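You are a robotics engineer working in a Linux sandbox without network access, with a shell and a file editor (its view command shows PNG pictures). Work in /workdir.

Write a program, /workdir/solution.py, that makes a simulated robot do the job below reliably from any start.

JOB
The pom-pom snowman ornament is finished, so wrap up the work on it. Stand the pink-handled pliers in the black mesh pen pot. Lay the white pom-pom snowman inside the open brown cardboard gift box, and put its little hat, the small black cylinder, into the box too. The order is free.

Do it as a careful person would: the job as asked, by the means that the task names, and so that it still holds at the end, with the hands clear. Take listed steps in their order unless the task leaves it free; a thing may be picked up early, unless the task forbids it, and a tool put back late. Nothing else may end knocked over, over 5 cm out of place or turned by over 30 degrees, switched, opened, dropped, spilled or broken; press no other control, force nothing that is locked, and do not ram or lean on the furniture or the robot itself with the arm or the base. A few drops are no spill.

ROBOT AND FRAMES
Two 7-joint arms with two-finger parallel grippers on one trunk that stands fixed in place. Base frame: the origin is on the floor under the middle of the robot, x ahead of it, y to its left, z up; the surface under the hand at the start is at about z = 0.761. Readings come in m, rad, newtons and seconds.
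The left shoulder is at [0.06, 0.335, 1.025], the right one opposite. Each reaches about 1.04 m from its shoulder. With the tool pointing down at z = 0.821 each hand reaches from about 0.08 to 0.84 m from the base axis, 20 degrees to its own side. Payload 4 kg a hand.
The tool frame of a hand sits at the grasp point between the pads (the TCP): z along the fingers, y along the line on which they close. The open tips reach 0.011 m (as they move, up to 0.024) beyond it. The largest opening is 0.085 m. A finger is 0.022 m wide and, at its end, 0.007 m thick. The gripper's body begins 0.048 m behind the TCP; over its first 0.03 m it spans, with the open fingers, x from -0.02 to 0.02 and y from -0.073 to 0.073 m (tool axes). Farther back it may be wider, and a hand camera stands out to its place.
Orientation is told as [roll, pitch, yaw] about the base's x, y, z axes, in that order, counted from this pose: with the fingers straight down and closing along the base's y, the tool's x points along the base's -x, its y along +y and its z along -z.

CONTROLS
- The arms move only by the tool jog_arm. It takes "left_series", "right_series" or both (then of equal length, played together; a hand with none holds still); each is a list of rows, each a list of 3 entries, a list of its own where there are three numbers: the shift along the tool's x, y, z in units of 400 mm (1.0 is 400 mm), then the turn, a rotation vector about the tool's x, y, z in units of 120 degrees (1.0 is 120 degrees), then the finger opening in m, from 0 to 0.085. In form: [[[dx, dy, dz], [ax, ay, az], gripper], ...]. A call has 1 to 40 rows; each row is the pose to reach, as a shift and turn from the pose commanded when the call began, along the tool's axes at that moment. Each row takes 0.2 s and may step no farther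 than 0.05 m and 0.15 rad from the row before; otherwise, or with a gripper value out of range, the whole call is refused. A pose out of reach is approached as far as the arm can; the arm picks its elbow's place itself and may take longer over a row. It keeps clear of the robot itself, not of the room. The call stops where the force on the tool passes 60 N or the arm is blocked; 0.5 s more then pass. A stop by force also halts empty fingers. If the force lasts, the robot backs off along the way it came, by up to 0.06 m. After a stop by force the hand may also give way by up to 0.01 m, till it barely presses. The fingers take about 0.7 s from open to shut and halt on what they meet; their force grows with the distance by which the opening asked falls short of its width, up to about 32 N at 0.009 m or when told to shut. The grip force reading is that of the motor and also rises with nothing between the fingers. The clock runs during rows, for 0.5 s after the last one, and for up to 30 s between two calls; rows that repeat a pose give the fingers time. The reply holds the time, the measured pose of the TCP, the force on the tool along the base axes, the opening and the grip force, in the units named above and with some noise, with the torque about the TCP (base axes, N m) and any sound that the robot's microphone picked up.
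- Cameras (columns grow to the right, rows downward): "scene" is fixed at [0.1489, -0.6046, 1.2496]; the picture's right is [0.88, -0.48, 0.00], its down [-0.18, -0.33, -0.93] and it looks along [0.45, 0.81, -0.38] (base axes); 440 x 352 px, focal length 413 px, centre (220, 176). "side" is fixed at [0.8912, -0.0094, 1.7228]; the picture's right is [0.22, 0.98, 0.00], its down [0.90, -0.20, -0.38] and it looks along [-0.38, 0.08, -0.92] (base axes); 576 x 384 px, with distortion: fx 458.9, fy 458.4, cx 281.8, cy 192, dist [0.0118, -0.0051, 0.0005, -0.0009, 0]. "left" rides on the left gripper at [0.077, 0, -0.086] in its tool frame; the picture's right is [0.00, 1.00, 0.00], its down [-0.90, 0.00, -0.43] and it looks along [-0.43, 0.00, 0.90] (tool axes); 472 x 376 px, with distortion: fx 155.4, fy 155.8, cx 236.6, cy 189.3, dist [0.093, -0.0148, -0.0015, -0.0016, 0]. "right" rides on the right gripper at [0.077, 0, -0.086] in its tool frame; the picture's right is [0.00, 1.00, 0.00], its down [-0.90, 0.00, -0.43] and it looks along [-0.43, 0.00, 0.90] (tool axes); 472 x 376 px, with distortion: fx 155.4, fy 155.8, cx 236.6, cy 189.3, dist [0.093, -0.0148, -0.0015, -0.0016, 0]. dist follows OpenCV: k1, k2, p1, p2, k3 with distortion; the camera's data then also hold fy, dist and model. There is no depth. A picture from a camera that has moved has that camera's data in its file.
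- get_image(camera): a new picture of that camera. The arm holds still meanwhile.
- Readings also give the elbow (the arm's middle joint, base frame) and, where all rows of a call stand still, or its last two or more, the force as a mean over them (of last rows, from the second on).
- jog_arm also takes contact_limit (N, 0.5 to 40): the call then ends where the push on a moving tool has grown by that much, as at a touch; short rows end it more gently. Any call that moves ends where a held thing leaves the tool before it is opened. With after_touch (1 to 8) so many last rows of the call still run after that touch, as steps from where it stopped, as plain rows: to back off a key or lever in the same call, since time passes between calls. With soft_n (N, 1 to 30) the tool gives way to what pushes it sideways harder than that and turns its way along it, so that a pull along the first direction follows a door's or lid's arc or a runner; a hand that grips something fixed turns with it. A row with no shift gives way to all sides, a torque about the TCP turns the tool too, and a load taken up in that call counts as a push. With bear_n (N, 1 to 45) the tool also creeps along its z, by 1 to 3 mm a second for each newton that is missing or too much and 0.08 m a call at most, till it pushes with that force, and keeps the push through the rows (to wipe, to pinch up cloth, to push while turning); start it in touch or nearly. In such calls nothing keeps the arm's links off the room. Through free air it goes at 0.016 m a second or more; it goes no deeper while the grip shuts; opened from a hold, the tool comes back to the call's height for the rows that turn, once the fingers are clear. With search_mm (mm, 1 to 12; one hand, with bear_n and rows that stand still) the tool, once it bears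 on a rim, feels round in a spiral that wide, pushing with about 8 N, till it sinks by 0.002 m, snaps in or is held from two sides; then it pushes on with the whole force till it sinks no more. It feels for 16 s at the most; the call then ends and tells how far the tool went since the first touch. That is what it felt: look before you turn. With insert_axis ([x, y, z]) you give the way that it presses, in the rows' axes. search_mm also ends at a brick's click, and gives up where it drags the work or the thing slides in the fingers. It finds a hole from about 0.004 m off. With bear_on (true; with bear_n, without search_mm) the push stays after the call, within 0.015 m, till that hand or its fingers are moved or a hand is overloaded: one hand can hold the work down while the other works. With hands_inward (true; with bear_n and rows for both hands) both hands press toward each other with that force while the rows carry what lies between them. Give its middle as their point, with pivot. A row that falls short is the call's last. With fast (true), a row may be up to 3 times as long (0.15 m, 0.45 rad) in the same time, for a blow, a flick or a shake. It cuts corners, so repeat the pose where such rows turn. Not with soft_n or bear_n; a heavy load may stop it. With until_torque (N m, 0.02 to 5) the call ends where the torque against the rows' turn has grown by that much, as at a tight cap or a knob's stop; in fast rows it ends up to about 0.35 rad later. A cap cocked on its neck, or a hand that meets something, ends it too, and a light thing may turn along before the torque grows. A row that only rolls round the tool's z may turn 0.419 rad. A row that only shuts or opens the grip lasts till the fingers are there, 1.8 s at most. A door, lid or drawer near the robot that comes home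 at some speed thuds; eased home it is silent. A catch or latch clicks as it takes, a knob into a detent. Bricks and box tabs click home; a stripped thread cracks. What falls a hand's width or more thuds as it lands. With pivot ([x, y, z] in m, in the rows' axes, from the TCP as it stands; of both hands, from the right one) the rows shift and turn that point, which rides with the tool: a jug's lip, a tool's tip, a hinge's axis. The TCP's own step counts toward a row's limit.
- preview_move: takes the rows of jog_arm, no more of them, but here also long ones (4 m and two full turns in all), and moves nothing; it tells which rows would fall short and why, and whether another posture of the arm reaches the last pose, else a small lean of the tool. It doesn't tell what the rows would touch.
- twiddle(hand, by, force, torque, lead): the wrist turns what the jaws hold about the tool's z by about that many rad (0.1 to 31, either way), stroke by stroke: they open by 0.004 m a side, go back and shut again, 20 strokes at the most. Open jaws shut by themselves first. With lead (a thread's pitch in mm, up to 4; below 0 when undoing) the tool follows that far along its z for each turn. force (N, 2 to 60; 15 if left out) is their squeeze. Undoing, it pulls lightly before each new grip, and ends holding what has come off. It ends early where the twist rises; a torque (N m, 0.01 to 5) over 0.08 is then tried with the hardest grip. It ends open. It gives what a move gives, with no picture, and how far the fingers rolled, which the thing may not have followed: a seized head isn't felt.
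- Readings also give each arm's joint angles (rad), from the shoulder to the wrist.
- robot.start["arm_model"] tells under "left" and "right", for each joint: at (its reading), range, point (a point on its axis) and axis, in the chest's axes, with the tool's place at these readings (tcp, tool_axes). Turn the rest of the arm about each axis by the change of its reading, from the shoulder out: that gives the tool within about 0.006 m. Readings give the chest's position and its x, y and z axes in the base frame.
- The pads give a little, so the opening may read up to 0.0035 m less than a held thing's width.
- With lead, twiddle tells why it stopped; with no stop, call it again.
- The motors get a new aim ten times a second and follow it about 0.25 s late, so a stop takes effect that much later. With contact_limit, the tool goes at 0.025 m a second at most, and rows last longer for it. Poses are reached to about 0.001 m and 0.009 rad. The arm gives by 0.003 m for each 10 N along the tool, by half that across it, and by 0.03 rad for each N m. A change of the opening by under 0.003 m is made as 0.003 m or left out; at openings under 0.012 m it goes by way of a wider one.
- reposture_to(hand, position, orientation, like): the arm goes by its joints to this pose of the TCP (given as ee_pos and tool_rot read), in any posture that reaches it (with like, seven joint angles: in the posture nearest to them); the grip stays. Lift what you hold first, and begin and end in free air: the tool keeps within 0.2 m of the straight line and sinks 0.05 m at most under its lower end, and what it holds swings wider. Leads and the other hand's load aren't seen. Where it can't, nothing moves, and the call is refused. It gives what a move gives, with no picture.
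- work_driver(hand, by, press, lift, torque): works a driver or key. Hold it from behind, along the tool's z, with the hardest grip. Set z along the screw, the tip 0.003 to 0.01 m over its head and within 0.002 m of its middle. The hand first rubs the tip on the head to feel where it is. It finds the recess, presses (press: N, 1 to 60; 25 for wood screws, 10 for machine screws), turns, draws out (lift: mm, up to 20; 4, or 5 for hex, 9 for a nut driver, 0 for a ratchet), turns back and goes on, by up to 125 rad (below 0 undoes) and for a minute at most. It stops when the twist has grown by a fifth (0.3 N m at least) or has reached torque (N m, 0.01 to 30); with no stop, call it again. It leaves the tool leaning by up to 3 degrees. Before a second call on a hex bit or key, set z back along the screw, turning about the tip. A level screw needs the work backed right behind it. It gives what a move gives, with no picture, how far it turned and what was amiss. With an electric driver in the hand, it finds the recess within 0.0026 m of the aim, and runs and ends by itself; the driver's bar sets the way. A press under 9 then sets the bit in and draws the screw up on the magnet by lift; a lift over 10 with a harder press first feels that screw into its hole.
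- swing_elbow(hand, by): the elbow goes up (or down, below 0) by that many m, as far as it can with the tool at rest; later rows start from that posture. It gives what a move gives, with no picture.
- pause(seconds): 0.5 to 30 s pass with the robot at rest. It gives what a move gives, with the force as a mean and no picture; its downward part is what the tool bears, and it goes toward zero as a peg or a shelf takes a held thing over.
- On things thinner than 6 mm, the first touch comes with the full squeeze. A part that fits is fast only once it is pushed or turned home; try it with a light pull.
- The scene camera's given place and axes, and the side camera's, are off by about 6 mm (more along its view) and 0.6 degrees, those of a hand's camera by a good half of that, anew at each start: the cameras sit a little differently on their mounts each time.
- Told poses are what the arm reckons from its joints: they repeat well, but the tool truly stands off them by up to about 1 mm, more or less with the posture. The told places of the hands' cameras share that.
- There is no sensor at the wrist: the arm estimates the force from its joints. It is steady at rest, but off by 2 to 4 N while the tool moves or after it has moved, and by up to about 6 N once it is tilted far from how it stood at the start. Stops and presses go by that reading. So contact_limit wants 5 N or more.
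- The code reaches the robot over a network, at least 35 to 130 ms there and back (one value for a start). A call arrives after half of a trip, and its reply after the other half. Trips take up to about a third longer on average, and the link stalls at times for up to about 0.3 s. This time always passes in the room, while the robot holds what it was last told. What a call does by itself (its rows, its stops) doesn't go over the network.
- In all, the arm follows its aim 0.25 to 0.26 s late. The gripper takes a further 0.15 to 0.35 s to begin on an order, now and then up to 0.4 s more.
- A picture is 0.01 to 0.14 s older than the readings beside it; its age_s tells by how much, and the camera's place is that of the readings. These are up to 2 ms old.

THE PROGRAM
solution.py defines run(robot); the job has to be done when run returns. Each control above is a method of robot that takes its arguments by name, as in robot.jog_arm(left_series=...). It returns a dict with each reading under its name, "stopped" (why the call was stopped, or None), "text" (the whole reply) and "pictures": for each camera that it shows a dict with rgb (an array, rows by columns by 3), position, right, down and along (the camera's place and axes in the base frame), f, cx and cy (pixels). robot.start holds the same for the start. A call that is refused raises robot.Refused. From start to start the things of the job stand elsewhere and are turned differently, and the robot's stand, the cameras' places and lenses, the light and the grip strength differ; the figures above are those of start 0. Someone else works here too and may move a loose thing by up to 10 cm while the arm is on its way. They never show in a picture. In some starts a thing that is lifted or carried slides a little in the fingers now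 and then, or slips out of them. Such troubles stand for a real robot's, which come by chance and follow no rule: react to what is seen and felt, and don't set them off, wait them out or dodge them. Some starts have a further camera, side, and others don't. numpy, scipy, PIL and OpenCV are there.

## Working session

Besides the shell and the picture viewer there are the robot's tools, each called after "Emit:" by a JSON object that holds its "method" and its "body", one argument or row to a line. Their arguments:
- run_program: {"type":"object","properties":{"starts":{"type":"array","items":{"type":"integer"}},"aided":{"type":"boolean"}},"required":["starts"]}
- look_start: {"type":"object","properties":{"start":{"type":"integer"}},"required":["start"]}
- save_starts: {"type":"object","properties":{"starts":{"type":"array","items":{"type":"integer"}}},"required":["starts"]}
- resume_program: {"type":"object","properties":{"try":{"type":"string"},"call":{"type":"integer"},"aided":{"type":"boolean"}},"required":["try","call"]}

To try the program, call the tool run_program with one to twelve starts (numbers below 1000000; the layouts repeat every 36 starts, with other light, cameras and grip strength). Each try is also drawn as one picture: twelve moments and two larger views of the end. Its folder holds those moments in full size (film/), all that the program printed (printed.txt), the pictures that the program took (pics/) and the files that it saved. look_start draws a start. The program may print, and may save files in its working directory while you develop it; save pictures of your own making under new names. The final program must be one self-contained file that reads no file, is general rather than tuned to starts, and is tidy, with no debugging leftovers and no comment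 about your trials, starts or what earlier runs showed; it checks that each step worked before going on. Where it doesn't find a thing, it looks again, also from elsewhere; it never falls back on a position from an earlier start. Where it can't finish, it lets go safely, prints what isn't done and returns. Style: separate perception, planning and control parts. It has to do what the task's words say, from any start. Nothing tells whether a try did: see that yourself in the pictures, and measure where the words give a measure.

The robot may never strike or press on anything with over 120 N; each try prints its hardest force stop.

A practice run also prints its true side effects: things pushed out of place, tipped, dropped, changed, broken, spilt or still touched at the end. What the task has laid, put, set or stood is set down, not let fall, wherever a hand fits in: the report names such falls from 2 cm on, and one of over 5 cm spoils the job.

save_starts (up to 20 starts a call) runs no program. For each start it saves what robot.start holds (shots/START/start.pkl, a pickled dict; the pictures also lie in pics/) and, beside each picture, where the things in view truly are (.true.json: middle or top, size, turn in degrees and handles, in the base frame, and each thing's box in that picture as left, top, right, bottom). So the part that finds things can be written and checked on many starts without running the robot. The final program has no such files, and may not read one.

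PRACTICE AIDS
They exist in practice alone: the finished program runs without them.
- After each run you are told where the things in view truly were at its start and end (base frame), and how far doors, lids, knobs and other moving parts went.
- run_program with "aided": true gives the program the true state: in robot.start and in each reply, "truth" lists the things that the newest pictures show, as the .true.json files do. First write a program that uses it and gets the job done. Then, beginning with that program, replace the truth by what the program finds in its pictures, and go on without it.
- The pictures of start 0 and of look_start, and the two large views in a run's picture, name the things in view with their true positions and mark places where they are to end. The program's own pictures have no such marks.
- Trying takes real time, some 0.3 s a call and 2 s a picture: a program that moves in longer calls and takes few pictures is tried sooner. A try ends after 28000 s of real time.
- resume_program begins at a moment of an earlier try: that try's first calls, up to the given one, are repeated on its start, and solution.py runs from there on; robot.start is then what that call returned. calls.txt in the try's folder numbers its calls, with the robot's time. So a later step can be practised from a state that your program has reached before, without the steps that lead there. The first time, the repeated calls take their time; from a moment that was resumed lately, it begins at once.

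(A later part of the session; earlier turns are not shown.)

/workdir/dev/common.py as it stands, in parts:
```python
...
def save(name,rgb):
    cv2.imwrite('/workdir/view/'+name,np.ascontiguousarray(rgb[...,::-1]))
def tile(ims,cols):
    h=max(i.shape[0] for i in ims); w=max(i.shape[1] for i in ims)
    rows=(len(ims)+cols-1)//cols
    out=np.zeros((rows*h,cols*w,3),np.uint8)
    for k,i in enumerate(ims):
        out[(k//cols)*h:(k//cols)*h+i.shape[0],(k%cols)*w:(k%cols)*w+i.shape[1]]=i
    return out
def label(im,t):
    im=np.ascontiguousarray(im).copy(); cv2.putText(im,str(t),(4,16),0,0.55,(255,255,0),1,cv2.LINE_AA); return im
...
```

View /workdir/runs/049_start1058/film.png

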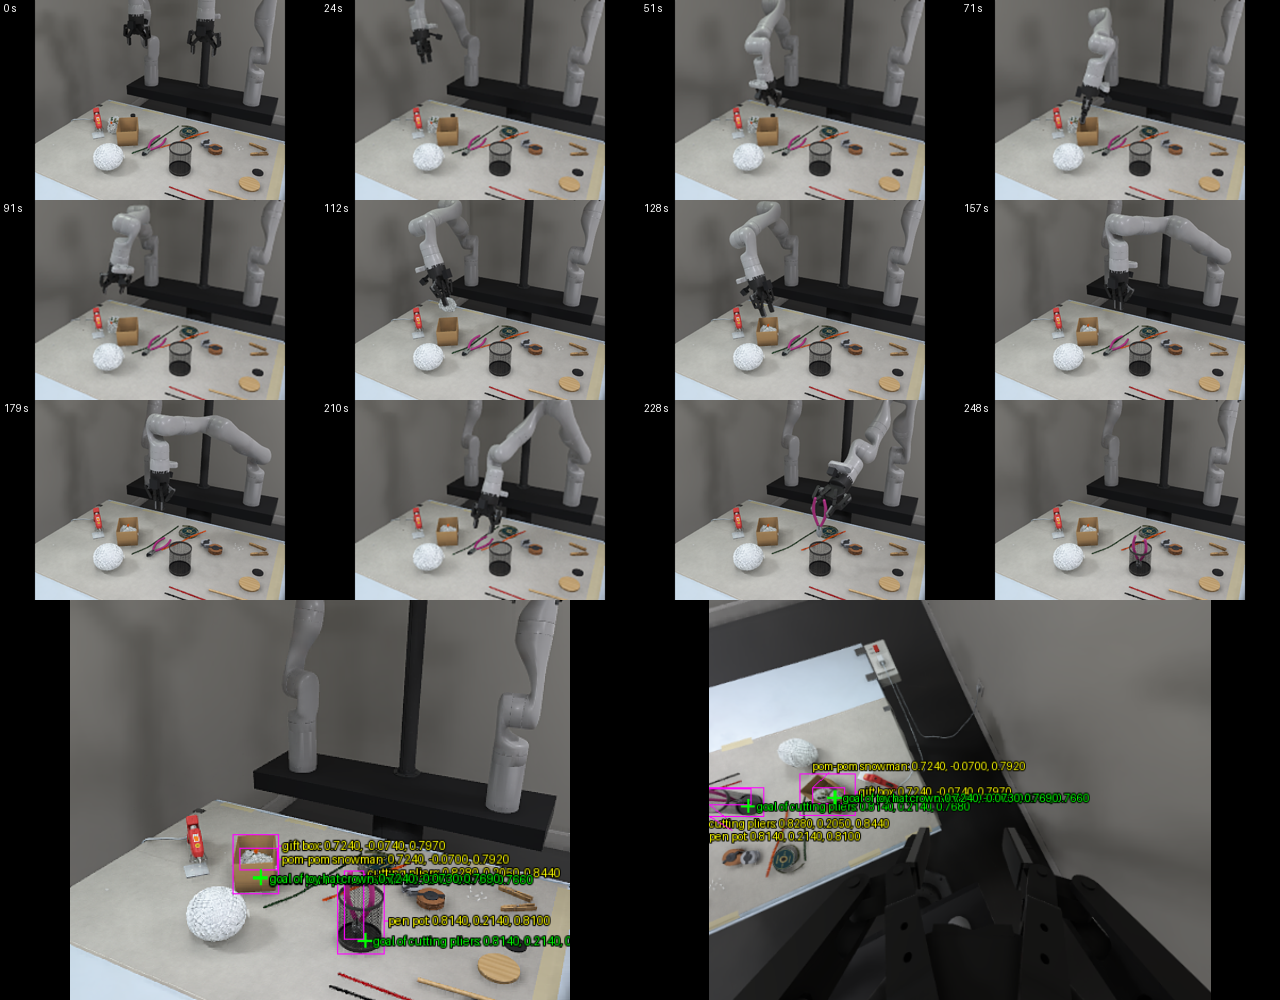

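```bash
cd /workdir && ls runs/049_start1058/pics | grep png | tr '\n' ' '; echo; ls runs/049_start1052/pics | grep png | tr '\n' ' '; python - <<'E'
import sys,cv2,glob
sys.path.insert(0,'dev')
from common import save,tile,label
ims=[]
for n in ['085','088','093','101','104','109','117','120','125','133','136','139']:
    f=f'runs/049_start1058/pics/{n}_left.png'
    im=cv2.imread(f)
    if im is None: continue
    im=im[30:330,86:386,::-1]
    ims.append(label(cv2.resize(im,(320,320),interpolation=cv2.INTER_CUBIC),n))
save('a.png',tile(ims,4))
E
grep -n "^class \|^def \|    def " src/30_planning.py src/50_job.py src/40_control.py
```

```text
000_left.png 000_right.png 000_scene.png 000_side.png 005_left.png 008_left.png 009_scene.png 010_side.png 014_right.png 016_right.png 017_scene.png 018_side.png 021_right.png 023_right.png 026_right.png 029_right.png 033_right.png 036_right.png 037_scene.png 038_side.png 040_right.png 042_right.png 046_right.png 048_right.png 053_right.png 054_scene.png 055_side.png 058_right.png 061_right.png 063_right.png 067_right.png 070_right.png 073_right.png 074_scene.png 075_side.png 077_right.png 079_right.png 083_right.png 085_right.png 090_right.png 091_scene.png 092_side.png 097_left.png 099_left.png 101_left.png 105_left.png 111_left.png 112_scene.png 113_side.png 115_left.png 118_left.png 120_left.png 123_left.png 129_left.png 130_scene.png 131_side.png 133_left.png 135_left.png 138_left.png 141_left.png 147_left.png 148_scene.png 149_side.png 151_left.png 153_left.png 156_left.png 159_left.png 162_left.png 166_left.png 167_scene.png 168_side.png 170_left.png 171_scene.png 172_side.png 174_left.png 177_left.png 178_scene.png 179_side.png 181_left.png 182_scene.png 183_side.png 187_left.png 188_scene.png 189_side.png 
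000_left.png 000_right.png 000_scene.png 000_side.png 005_left.png 008_left.png 009_scene.png 010_side.png 014_right.png 016_right.png 017_scene.png 018_side.png 021_right.png 023_right.png 026_right.png 029_right.png 032_right.png 033_scene.png 034_side.png 036_right.png 039_right.png 041_right.png 045_right.png 048_right.png 051_right.png 052_scene.png 053_side.png 055_right.png 057_right.png 061_right.png 063_right.png 068_right.png 069_scene.png 070_side.png 073_right.png 076_right.png 078_right.png 081_right.png 085_right.png 088_right.png 089_scene.png 090_side.png 092_right.png 094_right.png 098_right.png 100_right.png 105_right.png 106_scene.png 107_side.png 111_left.png 113_left.png 115_left.png 119_left.png 124_left.png 125_scene.png 126_side.png 128_left.png 131_left.png 133_left.png 136_left.png 142_left.png 143_scene.png 144_side.png 146_left.png 148_left.png 151_left.png 154_left.png 157_left.png 159_left.png 161_scene.png 162_side.png 164_left.png 165_scene.png 166_side.png 168_left.png 171_left.png 172_scene.png 173_side.png 175_left.png 176_scene.png 177_side.png 181_left.png 182_scene.png 183_side.png src/30_planning.py:5:class Terrain:
src/30_planning.py:11:    def __init__(self, scene, centre, without=(), reach=0.20):
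src/30_planning.py:18:    def room(self, points):
src/30_planning.py:23:    def crowding(self, poses, points):
src/30_planning.py:28:    def litter(self, points):
src/30_planning.py:32:    def is_bare(self, points):
src/30_planning.py:38:class Grip:
src/30_planning.py:62:class Grasp:
src/30_planning.py:67:    def tool(self, pose):
src/30_planning.py:72:def fingertips(opening):
src/30_planning.py:77:def off_the_table(tools, grip):
src/30_planning.py:83:def pinch(points, rotations, grip):
src/30_planning.py:88:def hat_grasps(kind, pose):
src/30_planning.py:96:def snowman_grasps(kind, pose):
src/30_planning.py:105:def swivel_costs(tools, pose, grip):
src/30_planning.py:113:def pliers_grasps(kind, pose):
src/30_planning.py:133:def one_handle_grasps(kind, pose):
src/30_planning.py:146:def strain(model, tools, rise=0.075):
src/30_planning.py:158:def pick_costs(terrain, tools, grip):
src/30_planning.py:168:def cheapest_reachable(model, tools, costs):
src/30_planning.py:176:class BoxSetDowns:
src/30_planning.py:183:    def __init__(self, scene, name):
src/30_planning.py:197:    def _bounds(self, points):
src/30_planning.py:203:    def _place_costs(self, poses):
src/30_planning.py:217:    def best(self, model, grasp):
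src/30_planning.py:238:def face_to_hand(poses, grasp):
src/30_planning.py:243:def drawn_back(tools):
src/30_planning.py:248:class PotSetDowns:
src/30_planning.py:253:    def __init__(self, scene, name):
src/30_planning.py:265:    def best(self, model, grasp):
src/30_planning.py:278:class TableSetDowns:
src/30_planning.py:281:    def __init__(self, scene, name):
src/30_planning.py:300:    def best(self, model, grasp):
src/30_planning.py:309:def plan_grasp(scene, name, sides, set_downs):
src/30_planning.py:340:def over(model, tool, outline, height):
src/30_planning.py:345:def lookout(model, tool, outline, height):
src/30_planning.py:356:def park_pose(model, work):
src/30_planning.py:363:def survey_poses(model, centre):
src/30_planning.py:372:def close_viewpoints(model, centre):
src/50_job.py:8:class Job:
src/50_job.py:14:    def __init__(self, robot):
src/50_job.py:27:    def centre(self):
src/50_job.py:31:    def headroom(self):
src/50_job.py:38:    def outline(self, arm):
src/50_job.py:45:    def over(self, tool, height=None):
src/50_job.py:48:    def rise(self):
src/50_job.py:54:    def travel(self, goal):
src/50_job.py:58:    def park(self, side):
src/50_job.py:64:    def use(self, side):
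src/50_job.py:72:    def look(self, everywhere=False):
src/50_job.py:78:    def has_sound_hold(self):
src/50_job.py:82:    def check(self, name=None, everywhere=False):
src/50_job.py:90:    def sides_near(self, place, distance=0.85):
src/50_job.py:94:    def look_from(self, side, viewpoint, everywhere=False):
src/50_job.py:104:    def survey(self):
src/50_job.py:112:    def viewpoints(self, name):
src/50_job.py:123:    def locate(self, *names):
src/50_job.py:135:    def fetch(self, name):
src/50_job.py:150:    def pick(self, name, grasp, set_downs):
src/50_job.py:164:        def goal():
src/50_job.py:187:    def choose_set_down(self):
src/50_job.py:200:    def place(self):
src/50_job.py:206:        def goal():
src/50_job.py:234:    def withdraw(self, container):
src/50_job.py:242:    def shed_wool(self, low):
src/50_job.py:251:    def let_go(self, opening):
src/50_job.py:255:    def lay_down(self, tool):
src/50_job.py:267:    def recover(self, give_back):
src/50_job.py:278:    def is_stowed(self, name):
src/50_job.py:282:    def stow(self, name):
src/50_job.py:303:    def clear_hand(self):
src/50_job.py:311:    def run(self):
src/50_job.py:326:def run(robot):
src/40_control.py:5:class Setback(Exception):
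src/40_control.py:9:class DeadEnd(Setback):
src/40_control.py:13:class Rig:
src/40_control.py:16:    def __init__(self, robot):
src/40_control.py:21:    def call(self, control, **arguments):
src/40_control.py:30:    def picture(self, camera):
src/40_control.py:34:class Arm:
src/40_control.py:41:    def __init__(self, rig, side):
src/40_control.py:46:    def read(self, name):
src/40_control.py:50:    def pose(self):
src/40_control.py:53:    def _series(self, path):
src/40_control.py:60:    def _follow(self, path, **options):
src/40_control.py:74:    def _line(self, goal, step):
src/40_control.py:82:    def _arc(self, goal, joints, outline, step):
src/40_control.py:96:    def near(self, goal, distance=0.006, angle=2 * DEG):
src/40_control.py:100:    def move(self, goal, step=0.03):
src/40_control.py:106:    def feel(self, goal):
src/40_control.py:111:    def travel(self, goal, outline, step=0.04):
src/40_control.py:122:    def grip(self, opening):
src/40_control.py:126:    def is_empty(self):
src/40_control.py:132:    def holds(self, widths=(0.002, FULL_OPENING)):[ WARN:0@0.012] global loadsave.cpp:275 findDecoder imread_('runs/049_start1058/pics/085_left.png'): can't open/read file: check file path/integrity
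[ WARN:0@0.012] global loadsave.cpp:275 findDecoder imread_('runs/049_start1058/pics/088_left.png'): can't open/read file: check file path/integrity
[ WARN:0@0.012] global loadsave.cpp:275 findDecoder imread_('runs/049_start1058/pics/093_left.png'): can't open/read file: check file path/integrity
[ WARN:0@0.024] global loadsave.cpp:275 findDecoder imread_('runs/049_start1058/pics/104_left.png'): can't open/read file: check file path/integrity
[ WARN:0@0.024] global loadsave.cpp:275 findDecoder imread_('runs/049_start1058/pics/109_left.png'): can't open/read file: check file path/integrity
[ WARN:0@0.024] global loadsave.cpp:275 findDecoder imread_('runs/049_start1058/pics/117_left.png'): can't open/read file: check file path/integrity
[ WARN:0@0.031] global loadsave.cpp:275 findDecoder imread_('runs/049_start1058/pics/125_left.png'): can't open/read file: check file path/integrity
[ WARN:0@0.038] global loadsave.cpp:275 findDecoder imread_('runs/049_start1058/pics/136_left.png'): can't open/read file: check file path/integrity
[ WARN:0@0.038] global loadsave.cpp:275 findDecoder imread_('runs/049_start1058/pics/139_left.png'): can't open/read file: check file path/integrity
```

View /workdir/view/a.png

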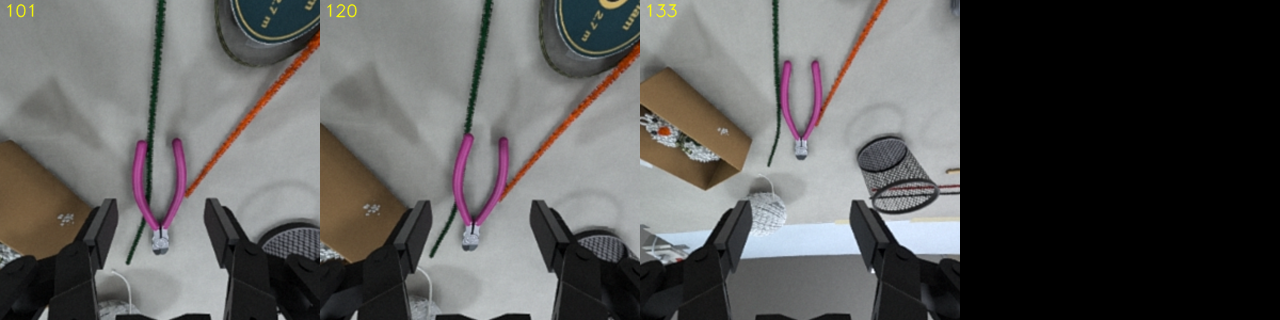

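```bash
cd /workdir && python - <<'E'
import sys,cv2,glob
sys.path.insert(0,'dev')
from common import save,tile,label
ims=[]
for run,ns in (('1058',['105','111','123','129','141','147','159','162']),('1052',['115','119','124','133','136','142','154','157'])):
  for n in ns:
    im=cv2.imread(f'runs/049_start{run}/pics/{n}_left.png')
    im=im[60:330,101:371,::-1]
    ims.append(label(cv2.resize(im,(300,300),interpolation=cv2.INTER_CUBIC),run+' '+n))
save('a.png',tile(ims,4))
E
sed -n 36,175p src/30_planning.py; sed -n 135,330p src/50_job.py
```

```text
@dataclass(frozen=True)
class Grip:
    """One way of holding a thing: the openings, and how far the fingertips pass the point held."""
    ready: float
    shut: float
    held: float
    release: float
    depth: float
    widths: tuple               # the readings that go with a sound hold
    drift: float = np.inf       # a change of the reading from which on the thing has shifted badly
    makeshift: bool = False     # whether it serves only to move the thing to a better place on the table


HAT_GRIP = Grip(ready=0.048, shut=0.012, held=0.023, release=0.032, depth=0.002, widths=(0.017, 0.034), drift=0.001)
BODY_GRIP = Grip(ready=0.066, shut=0.022, held=0.022, release=0.058, depth=0.008, widths=(0.015, 0.050))
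HEAD_GRIP = Grip(ready=0.056, shut=0.016, held=0.016, release=0.048, depth=0.007, widths=(0.010, 0.042))
HANDLES_GRIP = Grip(ready=0.070, shut=0.036, held=0.053, release=0.072, depth=0.012, widths=(0.042, 0.060))
TIGHT_HANDLES_GRIP = replace(HANDLES_GRIP, ready=0.063)
JOINT_GRIP = Grip(ready=0.040, shut=0.006, held=0.020, release=0.040, depth=0.010, widths=(0.013, 0.030),
                  makeshift=True)
ONE_HANDLE_GRIP = Grip(ready=0.026, shut=0.002, held=0.010, release=0.026, depth=0.010, widths=(0.005, 0.018),
                       makeshift=True)


@dataclass
class Grasp:
    side: str
    grip: Grip
    in_hand: np.ndarray     # the thing's pose in the tool frame

    def tool(self, pose):
        """The tool pose that goes with a pose of the thing."""
        return pose @ np.linalg.inv(self.in_hand)


def fingertips(opening):
    half = opening / 2
    return cuboid((-0.011, 0.011), (-half - 0.007, -half, half, half + 0.007), (tip_reach(opening),))


def off_the_table(tools, grip):
    """Tool poses, raised so far that the fingertips at most brush the table as they shut."""
    tips = np.r_[fingertips(grip.ready), fingertips(grip.held)]
    return raised(tools, np.maximum(TABLE_Z - 0.0015 - lowest(tools, tips), 0))


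def pinch(points, rotations, grip):
    """Tool poses that have points between the pads."""
    return off_the_table(frame(points, rotations) @ frame((grip.depth - tip_reach(grip.held)) * UP), grip)


def hat_grasps(kind, pose):
    """From any side; beside a wall the pads may have to stand off its middle."""
    yaw, pitch, roll = combinations(np.arange(0, 360, 15), np.arange(-48, 49, 8), (-8, 0, 8)).T * DEG
    rotations, costs = hand_down(yaw, pitch, roll), (pitch / (25 * DEG)) ** 2 + (roll / (6 * DEG)) ** 2
    for offset in (0.0, -0.006, 0.006):
        yield (HAT_GRIP, pinch(pose[:3, 3] + offset * level(yaw), rotations, HAT_GRIP), costs + (offset / 0.002) ** 2)


def snowman_grasps(kind, pose):
    for grip, centre, widest, cost in zip((BODY_GRIP, HEAD_GRIP), carry(pose, BALL_CENTRES), (40, 30), (0, 5)):
        way, skew, pitch, roll = combinations((0, 180), np.arange(-widest, widest + 1, 10),
                                              np.arange(-48, 49, 8), (-20, -10, 0, 10, 20)).T * DEG
        yield (grip, pinch(centre, hand_down(heading(pose[:3, 0]) + way + skew, pitch, roll), grip),
               cost + (skew / (35 * DEG)) ** 2 + (skew / (35 * DEG)) ** 8
               + (pitch / (25 * DEG)) ** 2 + (roll / (15 * DEG)) ** 2)


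def swivel_costs(tools, pose, grip):
    """The pliers swing down in the hand, or are squeezed out, unless the pads cover the widest part of the handles."""
    widest = HANDLE_LINE[np.argmax(HANDLE_LINE[:, 1]), 0]
    across, _, along = carry(np.linalg.inv(tools) @ pose, [[widest, 0, 0]])[:, 0].T
    cover = np.minimum(0.011 - np.abs(across), tip_reach(grip.held) - along)
    return np.where(cover > -0.004, (np.maximum(0.004 - cover, 0) / 0.0018) ** 2, np.inf)


def pliers_grasps(kind, pose):
    """Across both handles, best with the camera away from the jaws; or across the joint, which shuts them."""
    bank = np.arcsin(pose[2, 1]) * np.sign(pose[2, 2])
    axes = yaw_pitch_roll(heading(pose[:3, 0]), 0, bank * (abs(bank) > 12 * DEG))
    for grip, best, offsets, cost in ((HANDLES_GRIP, 0.113, np.arange(-0.018, 0.011, 0.004), 0),
                                      (TIGHT_HANDLES_GRIP, 0.113, np.arange(-0.018, 0.011, 0.004), 2),
                                      (JOINT_GRIP, 0.036, (-0.005, 0.0), 0)):
        grip = replace(grip, ready=grip.ready + kind.spread * (best + PLIERS_PIVOT[0] + 0.011))
        if grip.ready > FULL_OPENING:
            continue
        offset, way, skew, slope = combinations(offsets, (1, -1), np.array([-8, 0, 8]) * DEG,
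                                                np.arange(-35, 36, 7) * DEG).T
        rotations = axes @ hand_down(np.arccos(-way) + skew, -way * slope)
        tools = pinch(carry(pose, np.outer(best + offset, [-1, 0, 0])), rotations, grip)
        costs = (cost + (offset / 0.012) ** 2 + (skew / (6 * DEG)) ** 2 + 4 * (way < 0)
                 + (slope / (20 * DEG)) ** 2 + (slope / (30 * DEG)) ** 6)
        yield grip, tools, costs if grip.makeshift else costs + swivel_costs(tools, pose, grip)
    yield from one_handle_grasps(kind, pose)


def one_handle_grasps(kind, pose):
    """The last resort: these need little room, and serve to lift the pliers out of a tight spot."""
    way, skew, pitch, roll = combinations((0, 180), (-24, -12, 0, 12, 24), np.arange(-32, 57, 8),
                                          (-16, -8, 0, 8, 16)).T * DEG
    costs = 30 + (skew / (8 * DEG)) ** 2 + (pitch / (15 * DEG)) ** 2 + (roll / (8 * DEG)) ** 2
    for line, k in itertools.product(carry(pose, handle_lines(kind.spread)), (2, 3, 4)):
        rotations = hand_down(heading(line[k + 1] - line[k - 1]) + way + skew, pitch, roll)
        yield ONE_HANDLE_GRIP, pinch(line[k], rotations, ONE_HANDLE_GRIP), costs + 2 * k


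GRASPS = {"hat": hat_grasps, "snowman": snowman_grasps, "pliers": pliers_grasps}


def strain(model, tools, rise=0.075):
    """A cost for poses near the arm's limits; the hand has to come straight down onto them over some height."""
    stretch = np.maximum(model.stretch(tools), model.stretch(raised(tools, rise)))
    twist, flex, roll = np.abs([model.wrist_angles(raised(tools, height)) for height in (0.0, 0.16)]).max(axis=0)
    crossing = -np.sign(model.shoulder[1]) * tools[..., 1, 3]
    wrist_height = model.wrist(tools)[..., 2] + model.shoulder[2] - TABLE_Z
    cost = (ramp(stretch, 0.69, 0.73) + 3 * ramp(stretch, 0.38, 0.27) + ramp(roll, 2.3, 3.0)
            + 4 * ramp(twist, 0.9, 1.5) + 4 * ramp(crossing, 0.0, 0.5) + 4 * ramp(wrist_height, 0.15, 0.10))
    possible = (stretch < model.STRETCH) & (stretch > 0.27) & (roll < 2.88) & (flex < 1.95) & (wrist_height > 0.10)
    return np.where(possible, cost, np.inf)


def pick_costs(terrain, tools, grip):
    """How near the hand comes to other things on the way in and while it shuts."""
    swept = np.concatenate([hand_points(opening, 0.007) for opening in np.linspace(grip.ready, grip.held, 3)])
    span = np.linspace(grip.held / 2, grip.ready / 2 + 0.007, 8)
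    floor = cuboid(np.linspace(-0.012, 0.012, 9), np.r_[-span, span], (tip_reach(grip.held),))
    low_tips = lowest(tools, fingertips(grip.held)) < TABLE_Z + 0.008
    costs = terrain.crowding(tools, swept) + 40 * low_tips * terrain.litter(carry(tools, floor))
    return np.where(lowest(tools, np.concatenate(WRIST_PARTS)) > TABLE_Z + 0.010, costs, np.inf)


def cheapest_reachable(model, tools, costs):
    """The cost and pose of the best of some poses for which the arm has a posture."""
    for k in np.argsort(costs)[:12]:
        if np.isfinite(costs[k]) and model.solve(tools[k]) is not None:
            return costs[k], tools[k]
    return np.inf, None


    def fetch(self, name):
        """Takes a thing in a way that suits its container; where there is none, it is moved to a better place."""
        scene, container = self.scene, CONTAINERS[name]
        for other in set(KINDS) - set(scene.poses):
            scene.search(other)
        set_downs = SET_DOWNS[container](scene, name)
        if grasp := plan_grasp(scene, name, SIDES, set_downs):
            return self.pick(name, grasp, set_downs)
        set_downs = TableSetDowns(scene, name)
        if grasp := plan_grasp(scene, name, SIDES, set_downs):
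            self.pick(name, grasp, set_downs)
            self.lay_down(set_downs.best(self.arm.model, self.grasp)[1])
            raise Setback(f"the {name} had to be moved to a better place first")
        raise DeadEnd(f"no way was found to take the {name} to the {container}")

    def pick(self, name, grasp, set_downs):
        scene = self.scene
        self.use(grasp.side)
        arm = self.arm
        arm.opening = grasp.grip.ready
        self.travel(self.over(grasp.tool(scene.poses[name]), SAFE_Z + 0.045))
        self.check(name)
        if not scene.examine(name):
            raise Setback(f"what looked like the {name} from afar is something else")
        grasp = plan_grasp(scene, name, [arm.side], set_downs)
        if grasp is None:
            raise Setback(f"seen from close by, the hand has no room to take the {name}")
        arm.opening = grasp.grip.ready

        def goal():
            return off_the_table(grasp.tool(scene.poses[name]), grasp.grip)

        self.travel(self.over(goal()))
        self.check(name)
        arm.move(raised(goal(), 0.06), step=0.02)
        self.check(name)
        arm.move(raised(goal(), 0.055))
        if arm.feel(goal()) > 0.005:
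            raise Setback(f"the hand stopped short on its way down to the {name}")
        self.check(name)
        arm.grip(grasp.grip.shut)
        if not arm.holds(grasp.grip.widths):
            arm.grip(grasp.grip.ready)
            scene.forget(name)
            raise Setback(f"the fingers did not close on the {name}")
        self.grasp, self.origin, self.width = grasp, arm.pose, arm.read("grip_width")
        scene.take(name, arm.side, grasp.in_hand)
        self.rise()
        self.check()

    # ---- setting down ----

    def choose_set_down(self):
        """The tool pose for letting go, in the container's frame."""
        load = self.scene.load
        container = CONTAINERS[load.name]
        if load.astray:
            raise Setback(f"the hand's camera does not show the {load.name} between the fingers")
        self.locate(container)
        grasp = Grasp(load.side, self.grasp.grip, load.in_hand)
        tool = SET_DOWNS[container](self.scene, load.name).best(self.arm.model, grasp)[1]
        if tool is None:
            raise DeadEnd(f"no way was found to put the {load.name} into the {container}")
        return np.linalg.inv(self.scene.poses[container]) @ tool

    def place(self):
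        scene, arm, name = self.scene, self.arm, self.scene.load.name
        container = CONTAINERS[name]
        spot = self.choose_set_down()
        rim = carry(scene.poses[container], KINDS[container].points)[:, 2].max()

        def goal():
            return scene.poses[container] @ spot

        self.travel(lookout(arm.model, goal(), self.outline(arm), self.headroom + 0.02))
        self.check(container, everywhere=True)
        for _ in range(3):
            spot, in_hand = self.choose_set_down(), scene.load.in_hand
            self.travel(self.over(goal(), max(self.headroom, rim + 0.045)))
            self.check(container, everywhere=container == "pot")
            if scene.load.in_hand is in_hand and not scene.load.astray:
                break
        else:
            raise DeadEnd(f"the {name} kept shifting in the fingers")
        arm.move(self.over(goal(), rim + 0.012), step=0.008)
        self.check(container)
        arm.move(self.over(goal(), rim + 0.010))
        if arm.feel(self.over(goal(), rim - 0.025)) > 0.005:
            raise Setback(f"the hand stopped short at the rim of the {container}")
        self.check(container, everywhere=container == "pot")
        if arm.feel(goal()) > 0.012:
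            raise Setback(f"the hand stopped short on its way down into the {container}")
        self.check(container, everywhere=container == "pot")
        self.let_go(self.grasp.grip.release)
        low = arm.pose
        self.withdraw(container)
        if name == "snowman":
            self.shed_wool(low)

    def withdraw(self, container):
        if container == "pot":
            self.arm.move(drawn_back(self.arm.pose), step=0.015)
        else:
            self.arm.move(raised(self.arm.pose, 0.04), step=0.004)  # slowly, so that the fingers draw no wool up
        self.rise()
        self.check(container, everywhere=True)

    def shed_wool(self, low):
        """A snowman that is not seen in the box may cling to a finger; it comes off when it is lowered again."""
        for dip in (0.0, 0.003, 0.006):
            if self.scene.search("snowman") and self.scene.is_stowed("snowman"):
                return
            self.arm.feel(raised(low, -dip))
            self.scene.forget("snowman")
            self.withdraw("box")

    def let_go(self, opening):
        self.arm.grip(opening)
        self.scene.part_with(self.arm.pose)

    def lay_down(self, tool):
        """Sets the load down on the table."""
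        grip = self.grasp.grip
        self.travel(self.over(tool))
        self.arm.move(raised(tool, 0.05), step=0.02)
        self.arm.feel(tool)
        self.arm.grip(min(grip.release, grip.ready))    # what has crept up the fingers slides down between them
        self.let_go(grip.ready)
        self.rise()

    # ---- the whole ----

    def recover(self, give_back):
        """After a setback: gets the hand clear, and puts back a load that it is not sure of."""
        scene = self.scene
        if scene.load and self.arm.is_empty():
            scene.part_with(self.arm.pose)
        self.rise()
        self.look(everywhere=True)
        if scene.load and (give_back or scene.load.astray or self.grasp.grip.makeshift or not self.has_sound_hold()):
            self.lay_down(self.origin)
            self.look(everywhere=True)

    def is_stowed(self, name):
        self.locate(CONTAINERS[name], name)
        return self.scene.is_stowed(name)

    def stow(self, name):
        """Gets one thing into its container, unless it is there already."""
        setbacks = []
        while len(setbacks) < self.ATTEMPTS and sum(isinstance(setback, DeadEnd) for setback in setbacks) < 3:
            try:
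                if setbacks:
                    again = len(setbacks) > 1 and setbacks[-1].args == setbacks[-2].args
                    self.recover(give_back=again or isinstance(setbacks[-1], DeadEnd))
                if not self.scene.load:
                    if self.is_stowed(name):
                        return
                    self.fetch(name)
                self.place()
                if self.is_stowed(name):
                    return
                raise Setback(f"the {name} did not end up in the {CONTAINERS[name]}")
            except SETBACKS as setback:
                print(f"Setback with the {name}: {setback}.")
                setbacks.append(setback)
        self.clear_hand()

    def clear_hand(self):
        """Leaves the hand empty and clear of everything."""
        for _ in range(3):
            try:
                return self.recover(give_back=True)
            except SETBACKS as setback:
                print(f"Setback while clearing the hand: {setback}.")

    def run(self):
        try:
            self.survey()
        except SETBACKS as setback:
            print(f"Setback while surveying the table: {setback}.")
        for name in self.ROUNDS * list(CONTAINERS):
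            self.stow(name)
        try:
            self.park(self.arm.side)
        except SETBACKS as setback:
            print(f"Setback while withdrawing the hand: {setback}.")
        for name, container in CONTAINERS.items():
            print(f"{'Done' if self.scene.is_stowed(name) else 'Not done'}: the {name} into the {container}.")


def run(robot):
    Job(robot).run()
```

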